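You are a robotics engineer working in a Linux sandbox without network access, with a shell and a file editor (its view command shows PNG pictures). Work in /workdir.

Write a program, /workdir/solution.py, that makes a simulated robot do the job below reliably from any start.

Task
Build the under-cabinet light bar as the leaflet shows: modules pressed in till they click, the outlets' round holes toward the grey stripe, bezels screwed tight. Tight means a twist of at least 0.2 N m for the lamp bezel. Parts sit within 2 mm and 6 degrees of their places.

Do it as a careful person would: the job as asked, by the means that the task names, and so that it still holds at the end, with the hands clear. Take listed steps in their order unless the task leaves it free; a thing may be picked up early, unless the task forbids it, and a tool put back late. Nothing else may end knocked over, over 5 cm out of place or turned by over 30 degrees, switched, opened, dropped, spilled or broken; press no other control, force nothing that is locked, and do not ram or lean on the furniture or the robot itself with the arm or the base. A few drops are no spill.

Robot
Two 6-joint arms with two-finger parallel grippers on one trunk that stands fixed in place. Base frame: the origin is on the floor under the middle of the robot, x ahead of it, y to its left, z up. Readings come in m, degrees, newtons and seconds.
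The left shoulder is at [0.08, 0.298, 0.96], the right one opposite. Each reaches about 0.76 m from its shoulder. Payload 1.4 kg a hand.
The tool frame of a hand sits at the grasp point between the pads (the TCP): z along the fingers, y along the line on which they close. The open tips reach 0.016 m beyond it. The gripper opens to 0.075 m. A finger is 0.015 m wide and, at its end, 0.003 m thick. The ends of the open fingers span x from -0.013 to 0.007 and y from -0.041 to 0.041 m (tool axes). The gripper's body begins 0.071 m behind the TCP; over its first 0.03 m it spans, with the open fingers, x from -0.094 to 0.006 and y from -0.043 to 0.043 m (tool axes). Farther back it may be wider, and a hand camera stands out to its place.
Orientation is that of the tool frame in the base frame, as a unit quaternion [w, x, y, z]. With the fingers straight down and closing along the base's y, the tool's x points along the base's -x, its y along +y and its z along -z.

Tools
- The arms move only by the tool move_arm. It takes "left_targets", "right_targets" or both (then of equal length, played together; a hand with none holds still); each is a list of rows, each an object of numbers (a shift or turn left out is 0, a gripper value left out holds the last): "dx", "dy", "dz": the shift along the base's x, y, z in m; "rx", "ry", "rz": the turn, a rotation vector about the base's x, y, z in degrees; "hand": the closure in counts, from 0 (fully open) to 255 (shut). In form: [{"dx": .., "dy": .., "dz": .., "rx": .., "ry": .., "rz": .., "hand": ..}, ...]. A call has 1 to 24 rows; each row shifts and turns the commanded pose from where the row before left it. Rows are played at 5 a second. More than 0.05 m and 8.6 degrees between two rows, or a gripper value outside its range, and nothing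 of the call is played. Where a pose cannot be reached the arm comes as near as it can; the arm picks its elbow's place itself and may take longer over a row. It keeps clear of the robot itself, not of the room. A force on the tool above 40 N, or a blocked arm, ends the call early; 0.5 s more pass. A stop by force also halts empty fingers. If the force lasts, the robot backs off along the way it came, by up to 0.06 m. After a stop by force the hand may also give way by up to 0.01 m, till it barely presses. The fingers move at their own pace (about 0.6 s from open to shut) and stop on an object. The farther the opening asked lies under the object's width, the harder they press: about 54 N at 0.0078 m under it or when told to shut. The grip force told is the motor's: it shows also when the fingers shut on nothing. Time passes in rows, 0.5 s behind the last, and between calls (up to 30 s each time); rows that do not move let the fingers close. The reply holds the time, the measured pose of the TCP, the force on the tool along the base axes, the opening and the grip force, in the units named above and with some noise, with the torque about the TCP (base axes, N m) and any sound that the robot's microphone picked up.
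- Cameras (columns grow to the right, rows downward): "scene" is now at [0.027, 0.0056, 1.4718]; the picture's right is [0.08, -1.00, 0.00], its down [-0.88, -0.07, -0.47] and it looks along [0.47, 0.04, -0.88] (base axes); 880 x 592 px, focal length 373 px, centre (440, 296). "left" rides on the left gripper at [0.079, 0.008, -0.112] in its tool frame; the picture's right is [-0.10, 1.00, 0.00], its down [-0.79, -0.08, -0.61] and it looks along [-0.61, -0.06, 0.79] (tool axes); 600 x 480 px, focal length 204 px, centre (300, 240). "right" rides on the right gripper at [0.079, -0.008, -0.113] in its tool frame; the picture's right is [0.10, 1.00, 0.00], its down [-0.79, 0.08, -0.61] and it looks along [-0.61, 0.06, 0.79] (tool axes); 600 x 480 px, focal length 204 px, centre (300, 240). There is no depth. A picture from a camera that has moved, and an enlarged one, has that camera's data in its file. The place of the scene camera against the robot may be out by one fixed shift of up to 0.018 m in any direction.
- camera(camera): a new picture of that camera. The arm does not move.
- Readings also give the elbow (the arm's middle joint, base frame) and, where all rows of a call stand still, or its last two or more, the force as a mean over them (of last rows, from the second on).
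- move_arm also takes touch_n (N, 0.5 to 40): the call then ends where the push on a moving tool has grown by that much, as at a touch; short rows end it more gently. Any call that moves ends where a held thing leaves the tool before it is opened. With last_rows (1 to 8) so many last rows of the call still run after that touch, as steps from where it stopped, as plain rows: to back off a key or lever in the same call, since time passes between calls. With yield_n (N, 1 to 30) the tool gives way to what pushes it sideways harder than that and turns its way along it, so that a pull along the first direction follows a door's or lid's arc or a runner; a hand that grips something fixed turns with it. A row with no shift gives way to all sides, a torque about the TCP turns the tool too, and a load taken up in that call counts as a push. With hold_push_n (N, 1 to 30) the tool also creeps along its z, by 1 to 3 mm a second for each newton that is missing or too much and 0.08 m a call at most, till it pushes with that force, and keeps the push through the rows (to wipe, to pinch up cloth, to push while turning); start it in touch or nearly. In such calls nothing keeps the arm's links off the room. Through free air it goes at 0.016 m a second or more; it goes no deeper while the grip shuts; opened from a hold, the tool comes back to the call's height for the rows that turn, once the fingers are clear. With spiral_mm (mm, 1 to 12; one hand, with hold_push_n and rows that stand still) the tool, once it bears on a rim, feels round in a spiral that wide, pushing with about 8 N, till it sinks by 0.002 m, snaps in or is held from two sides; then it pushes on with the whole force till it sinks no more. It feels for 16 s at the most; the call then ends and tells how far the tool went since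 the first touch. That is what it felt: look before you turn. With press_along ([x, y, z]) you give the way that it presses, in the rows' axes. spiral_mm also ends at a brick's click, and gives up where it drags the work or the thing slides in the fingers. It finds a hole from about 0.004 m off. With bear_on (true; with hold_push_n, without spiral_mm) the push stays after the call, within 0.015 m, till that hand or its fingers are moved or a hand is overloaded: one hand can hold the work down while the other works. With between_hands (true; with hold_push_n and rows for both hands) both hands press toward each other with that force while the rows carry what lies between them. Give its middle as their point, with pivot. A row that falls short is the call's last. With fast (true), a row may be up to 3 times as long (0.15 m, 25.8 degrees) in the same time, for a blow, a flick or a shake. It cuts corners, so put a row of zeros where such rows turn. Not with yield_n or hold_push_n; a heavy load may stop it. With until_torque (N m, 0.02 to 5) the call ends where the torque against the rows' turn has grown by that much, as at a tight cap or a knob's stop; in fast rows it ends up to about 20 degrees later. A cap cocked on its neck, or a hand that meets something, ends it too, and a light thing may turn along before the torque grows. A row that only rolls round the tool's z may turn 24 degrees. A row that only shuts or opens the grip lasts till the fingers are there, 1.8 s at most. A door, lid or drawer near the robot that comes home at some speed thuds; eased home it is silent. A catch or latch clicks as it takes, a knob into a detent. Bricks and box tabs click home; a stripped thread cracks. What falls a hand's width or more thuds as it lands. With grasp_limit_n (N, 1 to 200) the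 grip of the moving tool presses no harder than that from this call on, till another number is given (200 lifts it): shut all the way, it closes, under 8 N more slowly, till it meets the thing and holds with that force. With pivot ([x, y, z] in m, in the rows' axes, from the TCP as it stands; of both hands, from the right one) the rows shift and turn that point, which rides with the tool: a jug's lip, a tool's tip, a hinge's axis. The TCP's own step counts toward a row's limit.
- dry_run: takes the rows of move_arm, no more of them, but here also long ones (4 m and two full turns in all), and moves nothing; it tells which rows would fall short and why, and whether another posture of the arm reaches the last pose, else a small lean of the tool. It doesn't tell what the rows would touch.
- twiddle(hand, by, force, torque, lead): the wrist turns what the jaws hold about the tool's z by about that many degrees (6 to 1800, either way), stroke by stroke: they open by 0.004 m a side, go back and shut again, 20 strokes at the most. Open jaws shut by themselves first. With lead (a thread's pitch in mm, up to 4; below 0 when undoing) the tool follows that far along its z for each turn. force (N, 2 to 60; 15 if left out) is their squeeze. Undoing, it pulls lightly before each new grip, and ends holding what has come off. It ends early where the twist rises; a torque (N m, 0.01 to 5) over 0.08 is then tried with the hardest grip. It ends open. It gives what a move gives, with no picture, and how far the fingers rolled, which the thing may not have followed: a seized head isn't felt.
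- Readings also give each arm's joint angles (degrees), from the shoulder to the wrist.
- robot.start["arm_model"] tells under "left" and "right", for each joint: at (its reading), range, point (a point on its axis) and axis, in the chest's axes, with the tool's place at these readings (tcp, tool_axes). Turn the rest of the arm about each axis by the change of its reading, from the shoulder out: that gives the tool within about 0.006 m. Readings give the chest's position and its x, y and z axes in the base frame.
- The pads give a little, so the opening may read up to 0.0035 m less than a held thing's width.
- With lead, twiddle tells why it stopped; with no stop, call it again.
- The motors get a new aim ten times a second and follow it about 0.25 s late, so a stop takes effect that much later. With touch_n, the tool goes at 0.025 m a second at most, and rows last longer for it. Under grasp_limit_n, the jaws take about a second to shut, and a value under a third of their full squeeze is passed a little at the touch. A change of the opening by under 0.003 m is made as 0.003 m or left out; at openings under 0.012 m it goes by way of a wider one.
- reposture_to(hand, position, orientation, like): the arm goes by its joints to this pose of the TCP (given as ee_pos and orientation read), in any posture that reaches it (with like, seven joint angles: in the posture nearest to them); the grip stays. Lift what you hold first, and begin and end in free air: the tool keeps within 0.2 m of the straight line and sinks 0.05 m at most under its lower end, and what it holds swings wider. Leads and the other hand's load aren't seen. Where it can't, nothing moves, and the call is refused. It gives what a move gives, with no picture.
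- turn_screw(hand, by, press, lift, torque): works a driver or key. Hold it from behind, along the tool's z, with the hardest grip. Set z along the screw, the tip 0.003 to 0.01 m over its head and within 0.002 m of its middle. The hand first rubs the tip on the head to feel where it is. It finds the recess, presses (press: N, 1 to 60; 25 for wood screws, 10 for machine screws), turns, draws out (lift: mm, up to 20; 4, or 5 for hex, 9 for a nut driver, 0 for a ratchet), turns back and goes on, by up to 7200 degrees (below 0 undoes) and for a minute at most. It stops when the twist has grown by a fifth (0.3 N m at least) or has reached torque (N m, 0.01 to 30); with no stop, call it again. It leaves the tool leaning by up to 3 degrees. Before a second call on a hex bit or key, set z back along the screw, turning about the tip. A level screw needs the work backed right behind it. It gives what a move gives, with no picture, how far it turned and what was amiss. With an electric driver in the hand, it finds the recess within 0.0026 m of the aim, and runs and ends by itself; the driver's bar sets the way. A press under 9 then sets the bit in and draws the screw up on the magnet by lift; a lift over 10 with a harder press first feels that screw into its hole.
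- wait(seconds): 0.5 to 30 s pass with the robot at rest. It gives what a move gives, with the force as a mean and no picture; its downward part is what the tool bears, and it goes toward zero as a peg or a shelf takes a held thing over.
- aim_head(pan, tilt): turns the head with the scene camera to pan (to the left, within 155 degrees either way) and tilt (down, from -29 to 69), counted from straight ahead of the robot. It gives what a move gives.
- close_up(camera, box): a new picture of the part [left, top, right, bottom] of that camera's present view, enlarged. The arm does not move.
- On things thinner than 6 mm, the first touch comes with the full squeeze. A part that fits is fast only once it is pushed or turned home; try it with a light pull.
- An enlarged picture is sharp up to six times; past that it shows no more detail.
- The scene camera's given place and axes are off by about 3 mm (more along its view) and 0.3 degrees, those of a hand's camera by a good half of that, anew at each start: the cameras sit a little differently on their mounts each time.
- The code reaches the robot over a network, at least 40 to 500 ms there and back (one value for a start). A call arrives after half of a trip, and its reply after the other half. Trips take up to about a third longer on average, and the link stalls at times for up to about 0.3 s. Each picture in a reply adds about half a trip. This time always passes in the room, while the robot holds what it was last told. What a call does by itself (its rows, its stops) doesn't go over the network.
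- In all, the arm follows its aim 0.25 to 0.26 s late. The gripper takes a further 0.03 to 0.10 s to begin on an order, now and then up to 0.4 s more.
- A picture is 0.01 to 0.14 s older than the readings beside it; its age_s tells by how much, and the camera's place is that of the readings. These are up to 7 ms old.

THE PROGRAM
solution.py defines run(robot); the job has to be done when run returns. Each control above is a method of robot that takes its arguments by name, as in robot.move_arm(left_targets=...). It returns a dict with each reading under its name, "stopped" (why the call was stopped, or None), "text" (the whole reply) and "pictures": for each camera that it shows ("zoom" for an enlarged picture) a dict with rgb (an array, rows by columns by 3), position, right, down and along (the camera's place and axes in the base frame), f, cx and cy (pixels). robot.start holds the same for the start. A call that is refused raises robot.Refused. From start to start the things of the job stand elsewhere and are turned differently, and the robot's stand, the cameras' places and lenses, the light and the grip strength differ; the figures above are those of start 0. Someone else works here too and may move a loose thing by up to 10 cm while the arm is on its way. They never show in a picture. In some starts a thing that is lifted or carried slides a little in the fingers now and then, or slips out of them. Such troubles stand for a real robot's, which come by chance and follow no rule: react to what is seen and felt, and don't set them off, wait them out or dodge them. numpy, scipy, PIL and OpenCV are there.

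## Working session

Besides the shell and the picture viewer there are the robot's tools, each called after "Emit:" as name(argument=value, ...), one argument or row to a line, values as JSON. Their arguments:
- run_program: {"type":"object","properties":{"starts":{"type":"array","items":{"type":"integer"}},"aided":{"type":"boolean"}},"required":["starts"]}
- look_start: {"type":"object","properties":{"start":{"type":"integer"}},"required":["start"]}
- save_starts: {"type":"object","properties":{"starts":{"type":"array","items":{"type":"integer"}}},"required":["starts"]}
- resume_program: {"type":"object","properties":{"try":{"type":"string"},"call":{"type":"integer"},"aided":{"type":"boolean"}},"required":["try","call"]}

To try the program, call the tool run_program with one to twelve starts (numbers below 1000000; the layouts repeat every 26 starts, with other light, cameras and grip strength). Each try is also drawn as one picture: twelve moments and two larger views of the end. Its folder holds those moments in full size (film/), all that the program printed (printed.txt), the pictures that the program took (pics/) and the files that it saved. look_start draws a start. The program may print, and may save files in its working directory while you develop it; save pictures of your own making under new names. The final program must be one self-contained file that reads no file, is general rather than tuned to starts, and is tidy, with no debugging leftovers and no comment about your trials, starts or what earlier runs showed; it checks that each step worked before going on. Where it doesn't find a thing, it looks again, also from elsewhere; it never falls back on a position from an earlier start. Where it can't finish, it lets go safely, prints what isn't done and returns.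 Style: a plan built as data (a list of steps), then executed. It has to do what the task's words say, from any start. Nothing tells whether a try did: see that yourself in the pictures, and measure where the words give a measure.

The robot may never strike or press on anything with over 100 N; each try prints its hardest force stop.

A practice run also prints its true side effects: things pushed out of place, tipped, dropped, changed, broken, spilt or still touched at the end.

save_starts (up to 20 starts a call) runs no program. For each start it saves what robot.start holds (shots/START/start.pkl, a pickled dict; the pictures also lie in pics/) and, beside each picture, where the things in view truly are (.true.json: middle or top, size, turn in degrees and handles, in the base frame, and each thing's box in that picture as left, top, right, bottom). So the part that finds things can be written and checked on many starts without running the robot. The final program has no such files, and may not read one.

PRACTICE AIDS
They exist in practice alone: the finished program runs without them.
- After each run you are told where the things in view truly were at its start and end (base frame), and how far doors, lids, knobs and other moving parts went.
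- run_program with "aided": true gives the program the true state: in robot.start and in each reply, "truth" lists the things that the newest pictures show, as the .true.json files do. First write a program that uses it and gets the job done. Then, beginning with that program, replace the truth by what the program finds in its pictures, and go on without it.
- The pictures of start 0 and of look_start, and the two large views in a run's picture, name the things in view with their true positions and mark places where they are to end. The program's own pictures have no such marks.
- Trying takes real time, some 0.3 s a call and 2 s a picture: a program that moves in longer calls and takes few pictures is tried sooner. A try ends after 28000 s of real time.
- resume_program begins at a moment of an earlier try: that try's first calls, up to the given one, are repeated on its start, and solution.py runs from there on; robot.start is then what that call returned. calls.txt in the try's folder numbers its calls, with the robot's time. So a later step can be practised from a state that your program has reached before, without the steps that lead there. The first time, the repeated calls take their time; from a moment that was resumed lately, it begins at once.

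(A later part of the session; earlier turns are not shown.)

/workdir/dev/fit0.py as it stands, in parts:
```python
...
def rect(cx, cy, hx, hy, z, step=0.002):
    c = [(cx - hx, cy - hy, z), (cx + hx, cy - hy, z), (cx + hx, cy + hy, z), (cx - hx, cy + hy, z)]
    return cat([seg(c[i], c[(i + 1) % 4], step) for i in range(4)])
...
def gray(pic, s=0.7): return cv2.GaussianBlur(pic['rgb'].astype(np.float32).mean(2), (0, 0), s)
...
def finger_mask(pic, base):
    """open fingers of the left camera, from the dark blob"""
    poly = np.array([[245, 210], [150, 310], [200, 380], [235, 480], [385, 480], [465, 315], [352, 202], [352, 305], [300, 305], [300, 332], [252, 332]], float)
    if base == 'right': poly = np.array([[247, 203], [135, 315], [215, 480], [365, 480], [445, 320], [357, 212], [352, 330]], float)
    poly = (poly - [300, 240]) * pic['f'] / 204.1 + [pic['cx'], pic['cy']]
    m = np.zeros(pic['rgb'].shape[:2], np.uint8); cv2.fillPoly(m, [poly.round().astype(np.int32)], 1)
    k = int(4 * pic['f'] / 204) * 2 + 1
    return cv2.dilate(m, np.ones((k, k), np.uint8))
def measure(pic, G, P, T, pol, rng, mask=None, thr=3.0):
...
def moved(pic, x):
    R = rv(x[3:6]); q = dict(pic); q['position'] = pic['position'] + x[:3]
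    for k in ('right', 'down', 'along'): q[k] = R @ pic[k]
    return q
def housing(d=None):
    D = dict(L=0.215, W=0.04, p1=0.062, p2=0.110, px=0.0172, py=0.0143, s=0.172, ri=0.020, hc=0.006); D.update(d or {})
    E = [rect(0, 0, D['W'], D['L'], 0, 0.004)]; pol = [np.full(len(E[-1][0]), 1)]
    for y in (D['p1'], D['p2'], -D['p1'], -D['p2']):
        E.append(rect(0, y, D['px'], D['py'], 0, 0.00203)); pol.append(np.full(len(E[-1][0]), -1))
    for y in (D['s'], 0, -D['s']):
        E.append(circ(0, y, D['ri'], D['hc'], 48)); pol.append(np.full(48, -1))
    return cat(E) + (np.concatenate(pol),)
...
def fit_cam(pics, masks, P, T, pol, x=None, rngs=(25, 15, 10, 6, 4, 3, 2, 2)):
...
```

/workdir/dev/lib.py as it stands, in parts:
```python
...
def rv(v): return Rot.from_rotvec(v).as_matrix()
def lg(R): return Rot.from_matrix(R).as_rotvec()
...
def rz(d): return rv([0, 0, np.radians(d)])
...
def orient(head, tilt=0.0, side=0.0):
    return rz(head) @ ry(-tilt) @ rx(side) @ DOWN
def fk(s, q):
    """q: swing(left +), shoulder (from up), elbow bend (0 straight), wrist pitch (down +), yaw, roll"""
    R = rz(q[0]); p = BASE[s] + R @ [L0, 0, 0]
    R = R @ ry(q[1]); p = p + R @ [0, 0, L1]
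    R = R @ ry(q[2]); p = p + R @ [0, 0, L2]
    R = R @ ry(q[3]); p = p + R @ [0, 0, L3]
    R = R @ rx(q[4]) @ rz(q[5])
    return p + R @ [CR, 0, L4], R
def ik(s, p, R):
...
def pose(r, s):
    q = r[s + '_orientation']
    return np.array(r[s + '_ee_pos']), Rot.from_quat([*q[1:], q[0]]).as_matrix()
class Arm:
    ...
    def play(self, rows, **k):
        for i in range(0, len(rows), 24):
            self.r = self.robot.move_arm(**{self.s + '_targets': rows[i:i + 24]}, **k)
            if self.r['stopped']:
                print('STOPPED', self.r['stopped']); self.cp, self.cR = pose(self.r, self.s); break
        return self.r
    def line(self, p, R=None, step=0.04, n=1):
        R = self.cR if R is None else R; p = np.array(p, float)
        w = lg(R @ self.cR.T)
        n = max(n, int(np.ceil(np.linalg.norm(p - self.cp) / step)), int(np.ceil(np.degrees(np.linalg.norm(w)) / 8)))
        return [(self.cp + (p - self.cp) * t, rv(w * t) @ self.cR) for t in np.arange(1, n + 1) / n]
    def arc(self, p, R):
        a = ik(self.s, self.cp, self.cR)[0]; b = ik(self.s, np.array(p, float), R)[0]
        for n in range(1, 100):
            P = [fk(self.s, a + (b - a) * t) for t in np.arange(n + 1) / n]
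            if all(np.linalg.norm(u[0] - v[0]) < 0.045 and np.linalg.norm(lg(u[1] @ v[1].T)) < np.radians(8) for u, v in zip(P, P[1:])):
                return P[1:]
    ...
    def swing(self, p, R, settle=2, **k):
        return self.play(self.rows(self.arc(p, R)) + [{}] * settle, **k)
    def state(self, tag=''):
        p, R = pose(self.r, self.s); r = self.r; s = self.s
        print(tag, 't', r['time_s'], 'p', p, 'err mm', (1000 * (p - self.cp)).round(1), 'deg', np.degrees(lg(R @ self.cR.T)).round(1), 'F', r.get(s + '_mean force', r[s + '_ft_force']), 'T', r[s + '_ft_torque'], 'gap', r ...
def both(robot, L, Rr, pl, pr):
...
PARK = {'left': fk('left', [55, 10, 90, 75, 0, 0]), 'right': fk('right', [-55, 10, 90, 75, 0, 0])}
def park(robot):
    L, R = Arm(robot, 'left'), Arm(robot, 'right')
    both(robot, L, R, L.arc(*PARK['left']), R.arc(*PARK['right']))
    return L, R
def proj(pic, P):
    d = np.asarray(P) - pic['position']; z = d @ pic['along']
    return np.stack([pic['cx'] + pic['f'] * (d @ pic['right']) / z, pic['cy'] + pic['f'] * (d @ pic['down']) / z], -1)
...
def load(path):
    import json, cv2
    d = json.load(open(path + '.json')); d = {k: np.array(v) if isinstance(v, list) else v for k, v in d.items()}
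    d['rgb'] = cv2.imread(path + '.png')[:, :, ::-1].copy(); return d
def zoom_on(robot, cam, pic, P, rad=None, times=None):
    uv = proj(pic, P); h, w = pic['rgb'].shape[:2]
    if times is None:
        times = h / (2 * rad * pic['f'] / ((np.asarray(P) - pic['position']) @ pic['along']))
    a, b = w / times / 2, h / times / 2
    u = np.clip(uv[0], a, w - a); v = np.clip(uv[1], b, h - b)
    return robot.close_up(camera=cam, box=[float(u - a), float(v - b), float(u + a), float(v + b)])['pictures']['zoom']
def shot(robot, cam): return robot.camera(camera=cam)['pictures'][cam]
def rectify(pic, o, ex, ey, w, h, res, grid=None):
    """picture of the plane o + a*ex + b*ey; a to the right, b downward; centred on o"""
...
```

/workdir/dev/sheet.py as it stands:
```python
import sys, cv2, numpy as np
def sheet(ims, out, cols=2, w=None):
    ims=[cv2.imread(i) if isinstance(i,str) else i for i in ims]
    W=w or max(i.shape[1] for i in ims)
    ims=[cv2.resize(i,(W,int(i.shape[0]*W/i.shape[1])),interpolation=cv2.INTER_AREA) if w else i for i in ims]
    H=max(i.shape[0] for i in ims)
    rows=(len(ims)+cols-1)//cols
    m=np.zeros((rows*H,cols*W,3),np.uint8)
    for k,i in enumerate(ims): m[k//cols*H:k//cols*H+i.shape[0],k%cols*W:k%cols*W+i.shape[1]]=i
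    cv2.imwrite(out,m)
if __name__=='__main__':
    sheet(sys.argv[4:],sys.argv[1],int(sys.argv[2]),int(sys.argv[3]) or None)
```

View /tmp/a.png

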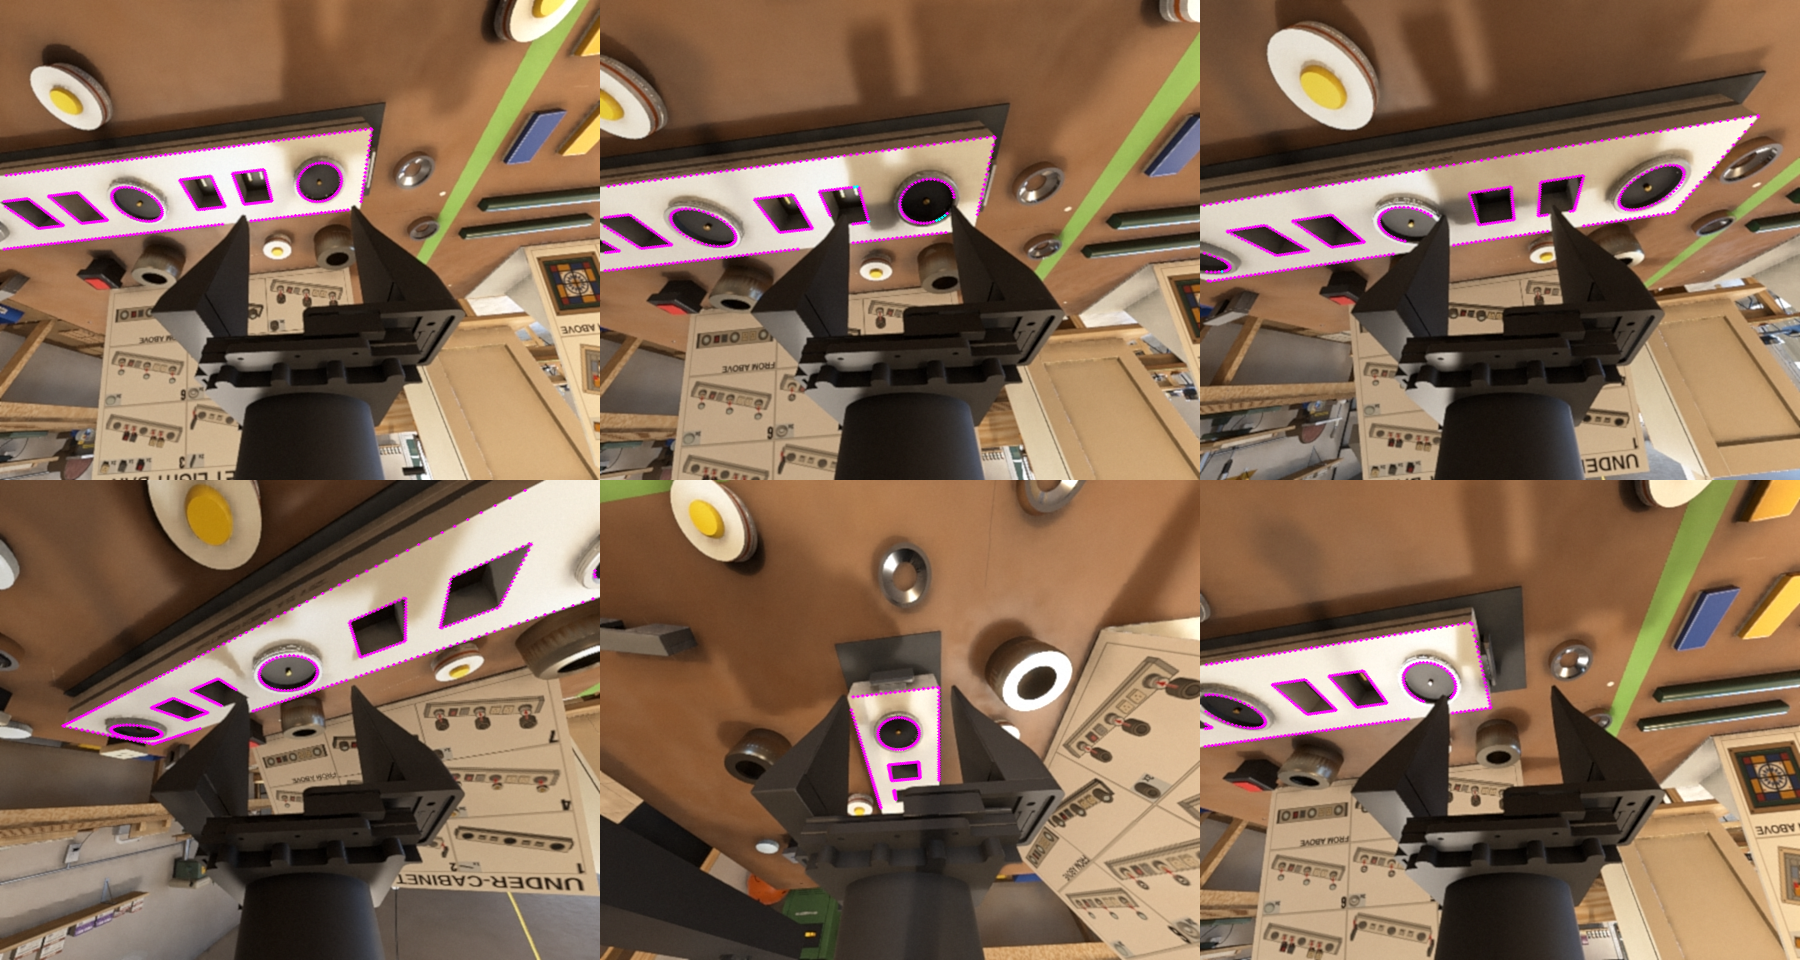

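```bash
cd /workdir; ls runs/006_start0/film; cat > /tmp/m.py <<'EOF'
import sys; sys.path.insert(0,'/workdir/dev')
from fit0 import *
import pickle
from sheet import sheet
from scipy.optimize import least_squares
log=pickle.load(open('runs/006_start0/log.pkl','rb'))
H=np.array([0.525,0.111,0.772])
P,T,pol=housing(); P=P+H
ims=[];V=[]
for k in range(6,18,2):
    pics=[log[k][2],log[k+1][2]]; r=log[k][1]
    x,M,res=fit_cam(pics,[finger_mask(p,'left') for p in pics],P,T,pol)
    V.append((pics,x,M))
    if k in (6,16): ims.append(rectify(moved(pics[0],x),[0.525,0.29,0.742],[0,-1,0],[-1,0,0],900,600,0.00025,0.01)[:,:,::-1])
sheet(ims,'/tmp/a.png',2)
pickle.dump([(v[0],v[1]) for v in V],open('/tmp/V.pkl','wb'))
names=['W','p1','p2','px','py','s','ri','hc']; d0=np.array([0.04,0.062,0.110,0.0172,0.0143,0.172,0.020,0.006])
n0=len(P)
def model(d):
    # same sampling as nominal
    D=dict(zip(names,d)); Q=P-H; Q=Q.copy(); i=len(rect(0,0,0.04,0.215,0,0.004)[0]); Q[:i,0]*=D['W']/0.04
    m=len(rect(0,0,0.0172,0.0143,0,0.00203)[0])
    for y0,y in ((0.062,D['p1']),(0.11,D['p2']),(-0.062,-D['p1']),(-0.11,-D['p2'])):
        Q[i:i+m,0]*=D['px']/0.0172; Q[i:i+m,1]=(Q[i:i+m,1]-y0)*D['py']/0.0143+y; i+=m
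    for y0,y in ((0.172,D['s']),(0,0),(-0.172,-D['s'])):
        Q[i:i+48,0]*=D['ri']/0.02; Q[i:i+48,1]=(Q[i:i+48,1]-y0)*D['ri']/0.02+y; Q[i:i+48,2]=D['hc']; i+=48
    return Q+H
def res(z):
    Q=model(z[:8]); out=[]
    for j,(pics,x,M) in enumerate(V):
        for p,m in zip(pics,M):
            out.append(((proj(moved(p,z[9+6*j:15+6*j]),Q[m[0]])-m[1][m[0]])*m[2][m[0]]).sum(1)-z[8]*pol[m[0]])
    return np.concatenate(out)
s=least_squares(res,np.r_[d0,0,np.concatenate([v[1] for v in V])],loss='cauchy',f_scale=0.3,x_scale='jac')
print(dict(zip(names,(s.x[:8]*1000).round(2))),s.x[8],np.median(abs(s.fun)))
EOF
python3 /tmp/m.py
```

```text
00_0s.png
01_4s.png
02_10s.png
03_12s.png
04_18s.png
05_20s.png
06_25s.png
07_31s.png
08_36s.png
09_44s.png
10_49s.png
11_49s.png
{'W': np.float64(40.0), 'p1': np.float64(62.04), 'p2': np.float64(110.07), 'px': np.float64(17.48), 'py': np.float64(14.46), 's': np.float64(172.21), 'ri': np.float64(20.07), 'hc': np.float64(5.68)} 0.46831680283487126 0.12012986842399057
```

View /tmp/a.png

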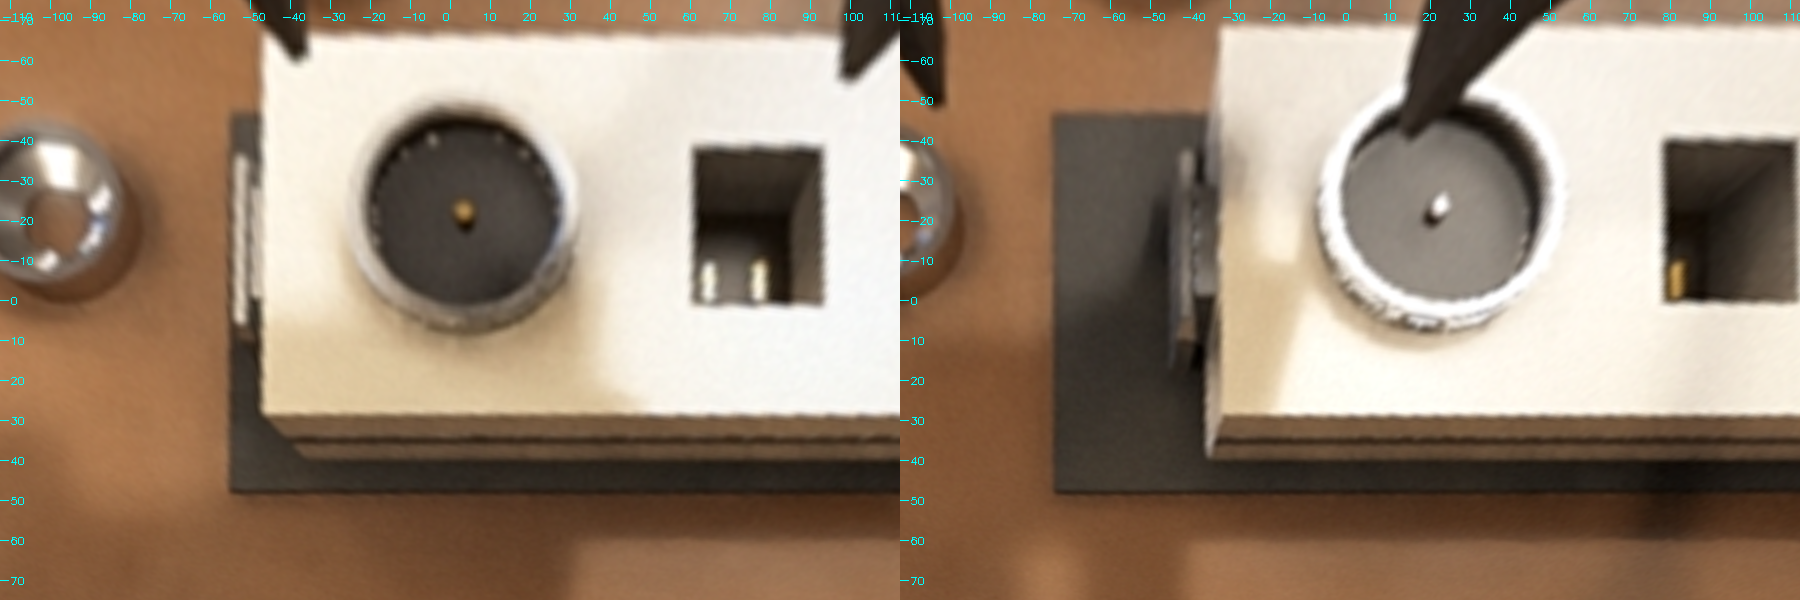

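```bash
cd /workdir
cat >> dev/fit0.py <<'EOF'
def find_housing(pic):
    from scipy.optimize import least_squares
    im = rectify(pic, [0.55, 0.05, 0.772], [0, -1, 0], [-1, 0, 0], 500, 200, 0.002).astype(np.float32).min(2)
    t = np.zeros((50, 225), np.float32); t[5:45, 5:220] = 1
    for y in (62, 110, -62, -110): t[16:34, int(112.5 + y / 2 - 7):int(112.5 + y / 2 + 7)] = 0
    for y in (0, 172, -172): cv2.circle(t, (int(112 + y / 2), 24), 10, 0, -1)
    s = cv2.matchTemplate(im, t, cv2.TM_CCOEFF_NORMED); j, i = np.unravel_index(s.argmax(), s.shape)
    x = np.array([0.55 - (j + 25 - 100) * 0.002, 0.05 - (i + 112.5 - 250) * 0.002, 0.0])
    P, T, pol = housing(HD); G = gray(pic)
    f = lambda x, P: P @ rz(x[2]).T + [x[0], x[1], 0.772]
    for rng in (4, 3, 2):
        m = measure(pic, G, f(x, P), T, pol, rng)
        x = least_squares(lambda x: ((proj(pic, f(x, P[m[0]])) - m[1][m[0]]) * m[2][m[0]]).sum(1), x, loss='cauchy', f_scale=0.5, x_scale=[1e-3, 1e-3, 0.1]).x
    return x
HD = dict(px=0.0175, py=0.0145, hc=0.0058)
EOF
cat > solution.py <<'EOF'
import sys; sys.path.insert(0, '/workdir/dev')
from fit0 import *
import pickle
def run(robot):
    L, R = park(robot)
    log = []
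    def keep(tag, A, pic): log.append((tag, {k: v for k, v in A.r.items() if k != 'pictures'}, pic, (A.s, A.cp.copy(), A.cR.copy())))
    robot.aim_head(pan=4, tilt=56)
    pic = shot(robot, 'scene'); keep('scene', L, pic)
    h = find_housing(pic); print(h)
    rng = np.random.default_rng(1)
    for A, sg in ((L, 1), (R, -1)):
        s = A.s
        A.swing([0.4, 0.25 * sg, 0.93], orient(0, 10))
        n = 0; last = None
        while n < 22:
            p = np.array([h[0] + rng.uniform(-0.22, 0.05), rng.uniform(-0.1, 0.4) * sg, rng.uniform(0.84, 0.9)])
            Q = orient(rng.uniform(-100, 100), rng.uniform(-10, 40), rng.uniform(-10, 10))
            q, m = ik(s, p, Q)
            if m < 0.008 or abs(q[5]) > 105 or q[3] > 95 or q[2] > 120: continue
            cam = p + Q @ [0.079, 0, -0.112]; al = Q @ [-0.61, 0, 0.79]
            if cam[2] < 0.88: continue
            d = np.array([[h[0], h[1] + y, 0.772] for y in np.linspace(-0.2, 0.2, 9)]) - cam
            dl = d @ Q; a = np.degrees(np.arctan2(-dl[:, 0], dl[:, 2]))
            if ((a < 42) & (a > -8) & (abs(dl[:, 1]) < 1.3 * (d @ al))).sum() < 5: continue
            path = A.arc(p, Q)
            if min(u[0][2] for u in path) < 0.83 or len(path) > 20: continue
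            A.swing(p, Q, settle=4); n += 1
            keep('cal', A, shot(robot, s))
        A.swing([0.3, 0.3 * sg, 0.85], orient(0, 0), settle=2)
        for g in (0, 100, 190, 255):
            A.play([{'hand': g}] + [{}] * 3)
            pic = shot(robot, s); keep('finger', A, pic)
            keep('fingerz', A, zoom_on(robot, s, pic, pose(A.r, s)[0], times=3))
        A.play([{'hand': 0}])
        A.swing(*PARK[s])
    pickle.dump(log, open('log.pkl', 'wb'))
EOF
```

```text
(no output)
```

Emit:
run_program(
  starts=[0,8,11],
)

```text
start 0: the program ran to its end; ended at 192 s after 123 calls; force stops 0; side effects: none; picture: runs/007_start0/film.png
truly, at the start (base frame, m): reflector middle [0.64, 0.439, 0.746], turned 83.0 degrees; frosted lens middle [0.233, -0.004, 0.746], turned -53.0 degrees; reflector middle [0.545, 0.397, 0.746], turned 177.0 degrees; frosted lens middle [0.401, 0.008, 0.746], turned 61.0 degrees; reflector middle [0.423, -0.074, 0.746], turned 30.0 degrees; frosted lens middle [0.473, -0.243, 0.746], turned -138.0 degrees; end cover middle [0.666, -0.216, 0.755], turned 18.0 degrees; end cover middle [0.319, 0.384, 0.755], turned -103.0 degrees; lamp module middle [0.428, 0.439, 0.75], turned 69.0 degrees; lamp bezel middle [0.645, 0.313, 0.759], turned -62.0 degrees; lamp module middle [0.445, 0.112, 0.75], turned 93.0 degrees; lamp bezel middle [0.359, 0.244, 0.759], turned 144.0 degrees; lamp module middle [0.641, 0.231, 0.75], turned 41.0 degrees; lamp bezel middle [0.645, 0.058, 0.759], turned -21.0 degrees; outlet module middle [0.569, -0.187, 0.756], turned -15.0 degrees; outlet module middle [0.433, -0.147, 0.756], turned -127.0 degrees
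truly, at the end (base frame, m): reflector middle [0.64, 0.439, 0.746], turned 83.0 degrees; frosted lens middle [0.233, -0.004, 0.746], turned -53.0 degrees; reflector middle [0.545, 0.397, 0.746], turned 177.0 degrees; frosted lens middle [0.401, 0.008, 0.746], turned 61.0 degrees; reflector middle [0.423, -0.074, 0.746], turned 30.0 degrees; frosted lens middle [0.473, -0.243, 0.746], turned -138.0 degrees; end cover middle [0.666, -0.216, 0.755], turned 18.0 degrees; end cover middle [0.319, 0.384, 0.755], turned -103.0 degrees; lamp module middle [0.428, 0.439, 0.75], turned 69.0 degrees; lamp bezel middle [0.645, 0.313, 0.759], turned -62.0 degrees; lamp module middle [0.445, 0.112, 0.75], turned 93.0 degrees; lamp bezel middle [0.359, 0.244, 0.759], turned 144.0 degrees; lamp module middle [0.641, 0.231, 0.75], turned 41.0 degrees; lamp bezel middle [0.645, 0.058, 0.759], turned -21.0 degrees; outlet module middle [0.569, -0.187, 0.756], turned -15.0 degrees; outlet module middle [0.433, -0.147, 0.756], turned -127.0 degrees
[0.5248 0.1144 0.0131]

start 8: the program ran to its end; ended at 169 s after 123 calls; force stops 0; side effects: none; picture: runs/007_start8/film.png
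truly, at the start (base frame, m): reflector middle [0.668, 0.25, 0.746], turned -131.0 degrees; frosted lens middle [0.642, -0.305, 0.746], turned -177.0 degrees; reflector middle [0.374, 0.147, 0.746], turned 82.0 degrees; frosted lens middle [0.395, -0.029, 0.746], turned -177.0 degrees; reflector middle [0.437, 0.223, 0.746], turned 96.0 degrees; frosted lens middle [0.453, -0.214, 0.746], turned -43.0 degrees; end cover middle [0.686, -0.187, 0.755], turned -167.0 degrees; end cover middle [0.486, 0.315, 0.755], turned 42.0 degrees; lamp module middle [0.371, 0.076, 0.75], turned 92.0 degrees; lamp bezel middle [0.611, 0.329, 0.759], turned 11.0 degrees; lamp module middle [0.312, 0.25, 0.75], turned 32.0 degrees; lamp bezel middle [0.687, -0.052, 0.759], turned 136.0 degrees; lamp module middle [0.467, 0.055, 0.75], turned 76.0 degrees; lamp bezel middle [0.77, 0.321, 0.759], turned -50.0 degrees; outlet module middle [0.304, -0.051, 0.756], turned 117.0 degrees; outlet module middle [0.418, -0.108, 0.756], turned -115.0 degrees
truly, at the end (base frame, m): reflector middle [0.668, 0.25, 0.746], turned -131.0 degrees; frosted lens middle [0.642, -0.305, 0.746], turned -177.0 degrees; reflector middle [0.374, 0.147, 0.746], turned 82.0 degrees; frosted lens middle [0.395, -0.029, 0.746], turned -177.0 degrees; reflector middle [0.437, 0.223, 0.746], turned 96.0 degrees; frosted lens middle [0.453, -0.214, 0.746], turned -43.0 degrees; end cover middle [0.686, -0.187, 0.755], turned -167.0 degrees; end cover middle [0.486, 0.315, 0.755], turned 42.0 degrees; lamp module middle [0.371, 0.076, 0.75], turned 92.0 degrees; lamp bezel middle [0.611, 0.329, 0.759], turned 11.0 degrees; lamp module middle [0.312, 0.25, 0.75], turned 32.0 degrees; lamp bezel middle [0.687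, -0.052, 0.759], turned 136.0 degrees; lamp module middle [0.467, 0.055, 0.75], turned 76.0 degrees; lamp bezel middle [0.77, 0.321, 0.759], turned -50.0 degrees; outlet module middle [0.304, -0.051, 0.756], turned 117.0 degrees; outlet module middle [0.418, -0.108, 0.756], turned -115.0 degrees
[0.5825 0.0169 0.481 ]

start 11: the program ran to its end; ended at 177 s after 123 calls; force stops 0; side effects: none; picture: runs/007_start11/film.png
truly, at the start (base frame, m): reflector middle [0.317, 0.037, 0.746], turned 18.0 degrees; frosted lens middle [0.628, -0.189, 0.746], turned 37.0 degrees; reflector middle [0.437, -0.118, 0.746], turned 120.0 degrees; frosted lens middle [0.267, -0.171, 0.746], turned -97.0 degrees; reflector middle [0.362, -0.219, 0.746], turned -98.0 degrees; frosted lens middle [0.616, -0.308, 0.746], turned -143.0 degrees; end cover middle [0.732, -0.317, 0.755], turned -71.0 degrees; end cover middle [0.487, 0.261, 0.755], turned 48.0 degrees; lamp module middle [0.424, 0.027, 0.75], turned -56.0 degrees; lamp bezel middle [0.283, 0.124, 0.759], turned -77.0 degrees; lamp module middle [0.248, 0.219, 0.75], turned 18.0 degrees; lamp bezel middle [0.565, 0.257, 0.759], turned 0.0 degrees; lamp module middle [0.384, 0.126, 0.75], turned -65.0 degrees; lamp bezel middle [0.539, -0.341, 0.759], turned 8.0 degrees; outlet module middle [0.639, 0.037, 0.756], turned -63.0 degrees; outlet module middle [0.34, -0.082, 0.756], turned -164.0 degrees
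truly, at the end (base frame, m): reflector middle [0.317, 0.037, 0.746], turned 18.0 degrees; frosted lens middle [0.628, -0.189, 0.746], turned 37.0 degrees; reflector middle [0.437, -0.118, 0.746], turned 120.0 degrees; frosted lens middle [0.267, -0.171, 0.746], turned -97.0 degrees; reflector middle [0.362, -0.219, 0.746], turned -98.0 degrees; frosted lens middle [0.616, -0.308, 0.746], turned -143.0 degrees; end cover middle [0.732, -0.317, 0.755], turned -71.0 degrees; end cover middle [0.487, 0.261, 0.755], turned 48.0 degrees; lamp module middle [0.424, 0.027, 0.75], turned -56.0 degrees; lamp bezel middle [0.283, 0.124, 0.759], turned -77.0 degrees; lamp module middle [0.248, 0.219, 0.75], turned 18.0 degrees; lamp bezel middle [0.565, 0.257, 0.759], turned 0.0 degrees; lamp module middle [0.384, 0.126, 0.75], turned -65.0 degrees; lamp bezel middle [0.539, -0.341, 0.759], turned 8.0 degrees; outlet module middle [0.639, 0.037, 0.756], turned -63.0 degrees; outlet module middle [0.34, -0.082, 0.756], turned -164.0 degrees
[ 0.5229 -0.0294 -0.116 ]
```

```bash
cd /workdir; cat >> dev/fit0.py <<'EOF'
def coarse(pic, P, T, pol, mask, span=7):
    G = gray(pic, 2.0); gx = cv2.Sobel(G, cv2.CV_32F, 1, 0) / 8; gy = cv2.Sobel(G, cv2.CV_32F, 0, 1) / 8
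    m = np.hypot(gx, gy); k = (mask == 0) / (m + 5); gx *= k; gy *= k
    best = (-1e9, None); c = P[np.argmin(np.linalg.norm(P - pic['position'] - 0.17 * pic['along'], axis=1))]
    sh = np.array([(a, b) for a in range(-30, 31, 3) for b in range(-30, 31, 3)])
    for a in np.arange(-span, span + 1, 2):
        q = moved(pic, np.r_[0, 0, 0, pic['along'] * np.radians(a)])
        uv = proj(q, P); t = proj(q, P + 1e-4 * T) - uv; t /= np.linalg.norm(t, axis=1)[:, None]; n = np.c_[t[:, 1], -t[:, 0]] * pol[:, None]
        ok = ((P - q['position']) @ q['along'] > 0.03) & (abs(uv[:, 0] - 300) < 265) & (abs(uv[:, 1] - 240) < 205)
        U = (uv[ok][None] + sh[:, None]).astype(int)
        sc = (gx[U[..., 1], U[..., 0]] * n[ok, 0] + gy[U[..., 1], U[..., 0]] * n[ok, 1]).sum(1)
        i = sc.argmax()
        if sc[i] > best[0]:
            d = np.linalg.norm(c - pic['position']); best = (sc[i], np.r_[-(q['right'] * sh[i, 0] + q['down'] * sh[i, 1]) / pic['f'] * ((c - pic['position']) @ pic['along']), pic['along'] * np.radians(a)])
    return best[1]
EOF
cat > /tmp/m.py <<'EOF'
import sys; sys.path.insert(0,'/workdir/dev')
from fit0 import *
import pickle
from sheet import sheet
out={}
for st in (0,8,11):
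    log=pickle.load(open(f'runs/007_start{st}/log.pkl','rb'))
    h=find_housing(log[0][2]); P,T,pol=housing(HD); P=P@rz(h[2]).T+[h[0],h[1],0.772]; T=T@rz(h[2]).T
    for tag,r,pic,(s,cp,cR) in log:
        if tag!='cal': continue
        mk=finger_mask(pic,s); x=coarse(pic,P,T,pol,mk)
        x,M,res=fit_cam([pic],[mk],P,T,pol,x,rngs=(10,6,4,3,2,2))
        p,R=pose(r,s); dp=pic['position']+x[:3]+rv(x[3:])@(p-pic['position'])-p
        q=ik(s,p,R)[0]; qc=ik(s,cp,cR)[0]
        if st==0: print(st,s,'dp',(dp*1000).round(1),'in tool',np.degrees(R.T@x[3:]).round(2),M[0][0].sum(),M[0][3].sum(),np.median(abs(res)).round(2),q.round(),(q-qc).round(2))
        out.setdefault((st,s),[]).append((q,qc,p+dp,rv(x[3:])@R,M[0][0].sum()/M[0][3].sum(),np.median(abs(res)),r))
pickle.dump(out,open('/tmp/cal.pkl','wb'))
EOF
python3 /tmp/m.py
```

```text
0 left dp [ 0.6 -8.2 -1.6] in tool [-1.62  1.81  1.69] 416 416 0.29 [-18.  52.  38.  81.  26.  73.] [ 0.14 -1.03  0.8  -0.34 -0.89 -0.72]
0 left dp [ 5.2 -8.5  1.2] in tool [-1.52  0.56  1.45] 493 493 0.3 [-46.  29.  77.  61.  -9.  -1.] [ 0.12  1.44 -0.7   0.59  0.66  0.45]
0 left dp [ 3.4 -8.7  2. ] in tool [-0.93  1.49  1.51] 442 443 0.31 [-27.  -0. 118.  46.  15.  57.] [-0.62  0.92 -0.6   0.34 -1.02 -0.9 ]
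0 left dp [ 5.1 -5.4 -0.9] in tool [-1.47 -0.67  1.37] 637 637 0.31 [-35.  52.  35.  84. -13. -36.] [ 0.43 -1.08  0.73 -0.26  0.85  0.59]
0 left dp [-0.8 -5.3  0.3] in tool [-0.04 -1.57  1.57] 344 344 0.27 [ -6.  11. 101.  68.   2. -98.] [-0.3   1.07 -0.55  0.39 -0.66  0.67]
0 left dp [  1.6 -10.7  -2.8] in tool [-1.16  0.69  1.56] 359 359 0.17 [10. 42. 55. 73. 27. 60.] [-0.2  -1.01  0.67 -0.27 -0.88 -0.87]
0 left dp [ 4.  -2.3  1.1] in tool [-0.4  -1.23  1.52] 399 399 0.3 [-21.   4. 114.  52. -19. -63.] [ 0.39  0.64 -0.47  0.41  1.05  0.83]
0 left dp [ 5.  -8.3 -0.9] in tool [-1.1   1.41  1.27] 622 622 0.34 [-8. 47. 44. 75. 12. 23.] [-0.16 -1.57  1.6  -0.85 -0.59 -0.64]
0 left dp [ 2.6 -8.5 -1.7] in tool [-1.75 -0.32  1.7 ] 406 406 0.26 [-39.  56.  34.  69.  -7. -21.] [-0.37 -1.75  1.9   0.4   0.84  0.44]
0 left dp [ 3.8 -6.9 -1.8] in tool [-1.22  0.74  1.31] 381 384 0.16 [ 3. 32. 72. 68.  8. 29.] [ 0.02  1.42 -0.39  0.29 -0.65 -0.75]
0 left dp [ 3.3 -7.3 -1.6] in tool [-1.74 -0.17  1.48] 561 561 0.32 [-16.  54.  42.  81.   8. -13.] [-0.16 -1.45  1.58 -0.68  0.55  0.43]
0 left dp [ 3.5 -8.9  0.4] in tool [-0.95  0.74  1.51] 317 317 0.29 [-12.  33.  74.  62.  -3.  26.] [-0.23  1.36 -0.51  0.61  0.7  -0.89]
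0 left dp [ 8.  -5.4 -2.8] in tool [0.14 0.78 1.86] 265 266 0.28 [ 21.   8. 104.  56.  17.  47.] [-0.15  1.01 -0.59  0.51 -0.81 -0.52]
0 left dp [ 4.2 -3.8  2.6] in tool [-0.99 -0.34  1.91] 524 527 0.39 [-50.  17.  97.  41. -14. -24.] [-0.2  -0.86  0.9   0.99  0.85  0.54]
0 left dp [ 3.  -6.  -1.1] in tool [-1.23  0.94  1.05] 603 603 0.29 [ 1. 38. 65. 58. 22. 40.] [ 0.26 -1.34  1.45 -0.76 -0.98 -0.68]
0 left dp [ 5.1 -5.7 -2.5] in tool [-0.88 -1.49  1.56] 441 448 0.3 [-49.  37.  64.  65. -17. -74.] [-0.06 -1.06  1.33 -0.92  0.85  0.69]
0 left dp [ 2.1 -4.6  3.3] in tool [-0.14 -0.88  1.58] 356 358 0.32 [-19.  42.  63.  77. -29. -83.] [ 0.05 -1.43  0.49 -0.93  1.14  0.51]
0 left dp [ 4.1 -5.5  2.2] in tool [-1.86 -0.28  1.05] 401 401 0.26 [-21.  21.  91.  60.  -6. -22.] [ 0.2   1.41 -0.96  0.68 -0.72 -0.66]
0 left dp [ 3.4 -4.3  1.6] in tool [-0.99 -0.75  1.84] 462 463 0.32 [-43.  30.  76.  64. -10. -46.] [-0.15 -1.22  1.27 -0.54  0.99  0.44]
0 left dp [ 3.7 -4.3  1.7] in tool [-1.34 -0.91  1.55] 463 463 0.32 [-26.  11. 107.  46.  -6. -48.] [-0.19  1.09 -0.47  0.6  -0.74  0.29]
0 left dp [ 1.8 -8.1  1.4] in tool [-1.57  0.63  1.46] 498 498 0.32 [-20.  29.  88.  26.   4.  18.] [-0.21 -1.15  1.19  0.91 -0.64 -0.55]
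0 left dp [ 5.1 -7.3 -1.4] in tool [-1.69  1.09  1.2 ] 374 374 0.25 [-28.  30.  70.  68.  19.  37.] [ 0.19 -1.33  1.4  -0.68 -0.92 -0.73]
0 right dp [10.1 -9.1 -1.2] in tool [ 2.24  1.13 -4.34] 608 615 0.26 [ 52.  13. 100.  36.  12.   7.] [-0.05  1.16 -0.31  0.53 -0.85  0.77]
0 right dp [ 5.3 -0.4 -5.9] in tool [ 0.42  2.8  -3.57] 417 417 0.24 [ 10.  31.  78.  53. -28. -67.] [ 0.07 -1.49  1.6  -1.23  1.03  1.19]
0 right dp [ 18.7  16.9 -15.6] in tool [-0.8   2.02 -4.34] 214 224 0.18 [-26.  16. 106.  50. -37. -67.] [ 0.2   1.13 -0.74  0.74  0.88 -0.01]
0 right dp [ 8.1 -2.3 -7.2] in tool [ 0.03  2.64 -3.76] 215 215 0.21 [ 13.   3. 112.  47. -30. -66.] [-0.23  0.9  -0.51  0.57 -0.77 -0.78]
0 right dp [  3.9 -13.7  -0.7] in tool [ 1.21 -1.96 -4.6 ] 362 362 0.24 [38. 29. 75. 67. 23. 72.] [-0.19 -1.15  1.05 -0.71 -0.84 -0.49]
0 right dp [  3.8 -10.4  -0.8] in tool [ 2.58 -1.36 -4.34] 456 462 0.29 [ 36.  15. 100.  54.  15.  47.] [ 0.15  1.38 -0.9   0.77  0.55  0.66]
0 right dp [ 5.3 -0.4 -7.2] in tool [ 0.95  2.5  -3.36] 642 646 0.23 [ -9.  43.  53.  65. -18. -41.] [-0.15 -1.48  1.35 -0.97  1.    0.69]
0 right dp [  3.1 -10.4  -3.3] in tool [ 1.87 -1.96 -4.63] 535 535 0.3 [47. 42. 55. 69. 14. 70.] [ 0.27 -1.27  0.72 -0.51 -0.64 -0.4 ]
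0 right dp [  8.3 -10.4  -7.7] in tool [ 2.13 -0.55 -4.53] 460 465 0.28 [ 16.   7. 109.  45.   3.  26.] [ 0.11  1.08 -0.63  0.76  0.51  0.56]
0 right dp [  4.4 -11.7  -5.9] in tool [ 2.25 -1.78 -4.2 ] 453 453 0.23 [28. 51. 40. 90. -3. 53.] [-0.09 -1.37  0.92 -0.5   0.88 -0.76]
0 right dp [  3.5 -12.   -4.8] in tool [ 2.25 -1.64 -4.3 ] 477 477 0.28 [34. 29. 72. 73.  1. 61.] [-0.01  0.57 -0.56  0.82 -0.79 -0.65]
0 right dp [ 6.1 -2.6 -4.8] in tool [ 0.49  3.2  -3.76] 310 310 0.22 [ 32.  29.  80.  51. -21. -51.] [ 0.5   1.31 -0.36  0.63  1.08  0.7 ]
0 right dp [ 5.8 -2.  -4.1] in tool [-0.15  3.4  -3.25] 358 358 0.24 [ 30.  29.  88.  41. -30. -59.] [ 0.45  1.3  -0.72  0.85  1.22  0.83]
0 right dp [  4.6 -14.3   0. ] in tool [ 0.8  -2.12 -4.67] 358 358 0.26 [41. 30. 72. 73. 26. 76.] [-0.27 -1.43  1.31 -0.77 -0.87 -0.71]
0 right dp [ 5.7 -1.6 -5.7] in tool [ 1.1   2.51 -3.46] 617 646 0.19 [ -7.  23.  99.  25. -14. -32.] [ 0.24  1.36 -0.64  0.77  1.04  0.77]
0 right dp [ 5.3 -5.4 -2.8] in tool [ 2.21  1.37 -4.33] 628 633 0.25 [32. 45. 50. 54.  3.  2.] [ 0.35 -1.61  1.76 -1.22 -0.51 -0.57]
0 right dp [ 5.9 -2.5 -5.2] in tool [ 0.39  3.33 -3.75] 328 328 0.21 [ 30.  25.  92.  48. -25. -58.] [ 0.7   1.17 -0.4   0.43  1.15  1.06]
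0 right dp [ 7.6 -1.7 -1.4] in tool [ 0.44  3.18 -4.02] 317 317 0.22 [ 46.  53.  31.  78.  -4. -44.] [ 0.06 -1.71  1.65 -0.95 -0.92 -0.62]
0 right dp [39.1 24.6 15.5] in tool [-3.29 -5.48 -3.8 ] 72 238 0.18 [  1.  23.  93.  57. -31. -81.] [ 0.13  1.14 -0.5   0.68  0.9   0.81]
0 right dp [ 6.2 -1.9 -2.8] in tool [ 0.21  3.25 -3.88] 451 451 0.22 [ 43.  45.  52.  72. -18. -54.] [ 0.38 -1.88  1.69 -1.   -0.55 -0.52]
0 right dp [ 8.5 -3.  -5.6] in tool [ 1.06  2.46 -3.91] 572 576 0.24 [ 19.  10. 105.  38. -16. -34.] [ 0.25  1.14 -0.7   0.97 -0.36 -0.67]
0 right dp [  2.3 -11.8  -7.2] in tool [ 1.32 -2.36 -4.16] 497 497 0.33 [39. 58. 27. 85. -0. 88.] [-0.11 -1.78  1.56 -0.78 -0.69 -0.46]
```

```bash
cd /workdir; cat > /tmp/m.py <<'EOF'
import sys; sys.path.insert(0,'/workdir/dev')
from fit0 import *
import pickle
from scipy.optimize import least_squares
D=pickle.load(open('/tmp/cal.pkl','rb'))
def grav(q):
    a=np.radians([q[1],q[1]+q[2],q[1]+q[2]+q[3]]); s=np.sin(a); c4=np.cos(np.radians(q[4]))
    t3=0.9*0.11*s[2]*c4*9.8; t2=t3+(0.9*0.25+1.0*0.13)*9.8*s[1]; t1=t2+(1.9*0.264+1.2*0.13)*9.8*s[0]
    return np.array([0,t1,t2,t3,-0.6*0.07*9.8*np.cos(a[2])*-np.sin(np.radians(q[4])),0])
def model(s,q,qc,z):
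    dq=z[:6]+z[12:18]*grav(q)+z[18:24]*np.tanh((qc-q)/0.15)
    p,R=fk(s,q+dq)
    p=p+R@z[6:9]/1000; R=R@rv(np.radians(z[9:12]))
    return p+z[24:27]/1000, rv(np.radians([0,0,z[27]]))@R
for key,L in D.items():
    s=key[1]; L=[l for l in L if l[4]>0.97 and np.linalg.norm(l[2]-fk(s,l[0])[0])<0.02]
    for name,use in (('offs+cam',list(range(12))+[24,25,26,27]),('+sag',list(range(12))+[13,14,15,16,24,25,26,27]),('+play',list(range(12))+[13,14,15,16]+list(range(18,28)))):
        sig=np.r_[[3]*6,[10]*3,[1]*3,[1]*6,[1]*6,[10]*3,1]
        def full(y): z=np.zeros(28); z[use]=y; return z
        def res(y):
            z=full(y); o=[]
            for q,qc,p,R,*_ in L:
                pm,Rm=model(s,q,qc,z); o+=[(pm-p)*1000/0.5,np.degrees(lg(Rm@R.T))/0.15]
            return np.r_[np.concatenate(o),y/sig[use]]
        r=least_squares(res,np.zeros(len(use)),loss='soft_l1'); e=r.fun[:-len(use)].reshape(-1,6); z=full(r.x)
        print(key,name,len(L),'rms mm',(e[:,:3].std(0)*0.5).round(2),'deg',(e[:,3:].std(0)*0.15).round(2))
    print('   off',z[:6].round(2),'tool',z[6:12].round(2),'sag',z[12:18].round(2),'play',z[18:24].round(2),'H',z[24:].round(2))
EOF
python3 /tmp/m.py
```

```text
(0, 'left') offs+cam 22 rms mm [1.41 1.33 1.32] deg [0.31 0.37 0.29]
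(0, 'left') +sag 22 rms mm [1.38 1.26 1.21] deg [0.3  0.38 0.29]
(0, 'left') +play 22 rms mm [1.36 0.93 1.2 ] deg [0.3  0.38 0.22]
   off [-0.44  0.16 -1.81 -1.07 -1.46  1.47] tool [-2.29  0.15  1.1  -0.08 -0.05  0.15] sag [ 0.    0.03  0.81 -0.5   0.84  0.  ] play [-0.17 -0.15 -0.12 -0.09 -0.06 -0.07] H [ 2.25 -8.12  7.13  0.66]
(0, 'right') offs+cam 19 rms mm [1.46 1.01 1.27] deg [0.25 0.32 0.19]
(0, 'right') +sag 19 rms mm [1.45 1.   1.2 ] deg [0.24 0.26 0.18]
(0, 'right') +play 19 rms mm [1.22 0.73 1.3 ] deg [0.23 0.18 0.17]
   off [ 0.99 -3.06  1.62  2.    2.76 -3.68] tool [-3.52 -1.59  1.2  -0.26 -0.01 -0.25] sag [ 0.    0.19 -0.25  0.83  1.    0.  ] play [-0.14 -0.27 -0.39 -0.35 -0.16 -0.12] H [ 10.84  -0.11 -11.11  -0.82]
(8, 'left') offs+cam 22 rms mm [0.87 1.36 1.46] deg [0.23 0.33 0.26]
(8, 'left') +sag 22 rms mm [0.85 1.28 1.39] deg [0.23 0.37 0.26]
(8, 'left') +play 22 rms mm [0.72 1.21 1.4 ] deg [0.2  0.35 0.21]
   off [ 0.05 -0.35  0.17  1.78 -1.03  0.94] tool [-1.66  0.83 -1.82  0.07  0.29  0.09] sag [ 0.    0.12 -0.07 -0.2  -0.56  0.  ] play [-0.14 -0.09 -0.03 -0.06 -0.08 -0.16] H [13.72 -7.68  0.02 -0.  ]
(8, 'right') offs+cam 16 rms mm [0.8  1.09 0.94] deg [0.14 0.18 0.28]
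(8, 'right') +sag 16 rms mm [0.83 1.05 0.84] deg [0.12 0.17 0.27]
(8, 'right') +play 16 rms mm [0.32 0.95 0.68] deg [0.16 0.17 0.12]
   off [ 0.94 -0.53 -0.15 -2.48  0.88 -0.69] tool [ 0.68  1.05 -4.2  -0.11  0.01 -0.08] sag [0.   0.07 0.32 0.43 1.3  0.  ] play [-0.18 -0.11 -0.1  -0.11 -0.13 -0.14] H [ 6.27 -7.45  1.98 -0.07]
(11, 'left') offs+cam 20 rms mm [1.18 1.33 0.92] deg [0.19 0.39 0.24]
(11, 'left') +sag 20 rms mm [1.08 1.26 0.82] deg [0.19 0.41 0.24]
(11, 'left') +play 20 rms mm [0.93 0.93 0.68] deg [0.18 0.41 0.17]
   off [-0.6  -0.44 -1.53 -0.19 -1.4   2.52] tool [-0.24 -0.02 -2.43 -0.01  0.02  0.22] sag [ 0.    0.03  0.68 -0.17  0.01  0.  ] play [-0.17 -0.07 -0.03 -0.02 -0.09 -0.07] H [ 2.22 -0.66 -0.29  0.57]
(11, 'right') offs+cam 22 rms mm [0.91 1.86 1.47] deg [0.28 0.42 0.28]
(11, 'right') +sag 22 rms mm [0.92 1.71 1.47] deg [0.25 0.42 0.26]
(11, 'right') +play 22 rms mm [0.69 1.47 1.38] deg [0.26 0.43 0.21]
   off [-0.2  -0.26  0.2  -0.75  0.02 -2.99] tool [-2.03 -0.2   0.72 -0.04 -0.09 -0.24] sag [0.   0.08 0.14 0.49 1.62 0.  ] play [-0.19 -0.09 -0.05 -0.03 -0.06 -0.15] H [-0.31  4.85  4.01 -0.02]
```

```bash
cd /workdir; cat > /tmp/m.py <<'EOF'
import sys; sys.path.insert(0,'/workdir/dev')
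from fit0 import *
import pickle
from sheet import sheet
log=pickle.load(open(f'runs/007_start8/log.pkl','rb'))
ims=[]
for tag,r,pic,(s,cp,cR) in log:
    if tag=='finger':
        print(s,r[s+'_finger_gap'])
        im=(255*(pic['rgb']/255.)**0.55).astype(np.uint8)[170:430,110:490]
        im=cv2.resize(im,None,fx=2.4,fy=2.4,interpolation=cv2.INTER_CUBIC)
        for x in range(120,490,20): cv2.putText(im,str(x),(int((x-110)*2.4)-10,12),0,0.35,(0,255,255)); cv2.line(im,(int((x-110)*2.4),14),(int((x-110)*2.4),20),(0,255,255))
        for y in range(180,430,20): cv2.putText(im,str(y),(8,int((y-170)*2.4)+4),0,0.35,(0,255,255)); cv2.line(im,(0,int((y-170)*2.4)),(6,int((y-170)*2.4)),(0,255,255))
        ims.append(im[:,:,::-1])
sheet([ims[0],ims[2],ims[4],ims[6]],'/tmp/a.png',2)
EOF
python3 /tmp/m.py
cat > solution.py <<'EOF'
import sys; sys.path.insert(0, '/workdir/dev')
from fit0 import *
import pickle
def run(robot):
    L, R = park(robot)
    log = []
    def keep(tag, A, pic): log.append((tag, {k: v for k, v in A.r.items() if k != 'pictures'}, pic, (A.s, A.cp.copy(), A.cR.copy())))
    def view(A, name, c, head, tilt, up=0.06, backoff=0.0):
        Q = orient(head, tilt); p = np.array(c) + [0, 0, up] + rz(head) @ [backoff, 0, 0]
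        print(name, ik(A.s, p, Q))
        A.swing(p, Q, settle=4)
        pic = shot(robot, A.s); keep(name, A, pic)
        keep(name + 'z', A, zoom_on(robot, A.s, pic, np.array(c), rad=0.045))
    L.swing([0.35, 0.35, 0.9], orient(0, 0))
    view(L, 'cover', [0.319, 0.384, 0.755], 0, 0)
    view(L, 'cover', [0.319, 0.384, 0.755], 75, 10)
    view(L, 'cover', [0.319, 0.384, 0.755], -80, 15)
    view(L, 'bezel', [0.359, 0.244, 0.759], 0, 0, 0.08, 0.06)
    view(L, 'bezel', [0.359, 0.244, 0.759], 0, 25, 0.07)
    view(L, 'lamp', [0.445, 0.112, 0.75], 0, 0, 0.07, 0.02)
    view(L, 'lamp', [0.445, 0.112, 0.75], -10, 30, 0.07)
    L.swing(*PARK['left'])
    R.swing([0.35, -0.25, 0.9], orient(0, 0))
    view(R, 'usb', [0.30, 0.0, 0.756], 30, 0, 0.06, 0.03)
    view(R, 'usb', [0.30, 0.0, 0.756], 40, 30)
    view(R, 'lens', [0.401, 0.008, 0.746], 20, 0, 0.06, 0.02)
    view(R, 'lens', [0.401, 0.008, 0.746], 20, 35, 0.07)
    view(R, 'reflector', [0.423, -0.074, 0.746], 10, 0, 0.06, 0.03)
    view(R, 'reflector', [0.423, -0.074, 0.746], 10, 30, 0.07)
    view(R, 'outlet', [0.433, -0.147, 0.756], 10, 0, 0.06, 0.02)
    view(R, 'outlet', [0.433, -0.147, 0.756], 10, 30, 0.07)
    view(R, 'rail', [0.525, -0.107, 0.76], 80, 15, 0.065)
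    view(R, 'switch', [0.645, -0.025, 0.756], 20, 35, 0.09)
    view(R, 'cover', [0.666, -0.216, 0.755], 10, 35, 0.07)
    pickle.dump(log, open('log.pkl', 'wb'))
EOF
```

```text
left 0.075
left 0.0459
left 0.019
left 0.0
right 0.075
right 0.0459
right 0.019
right 0.0
```

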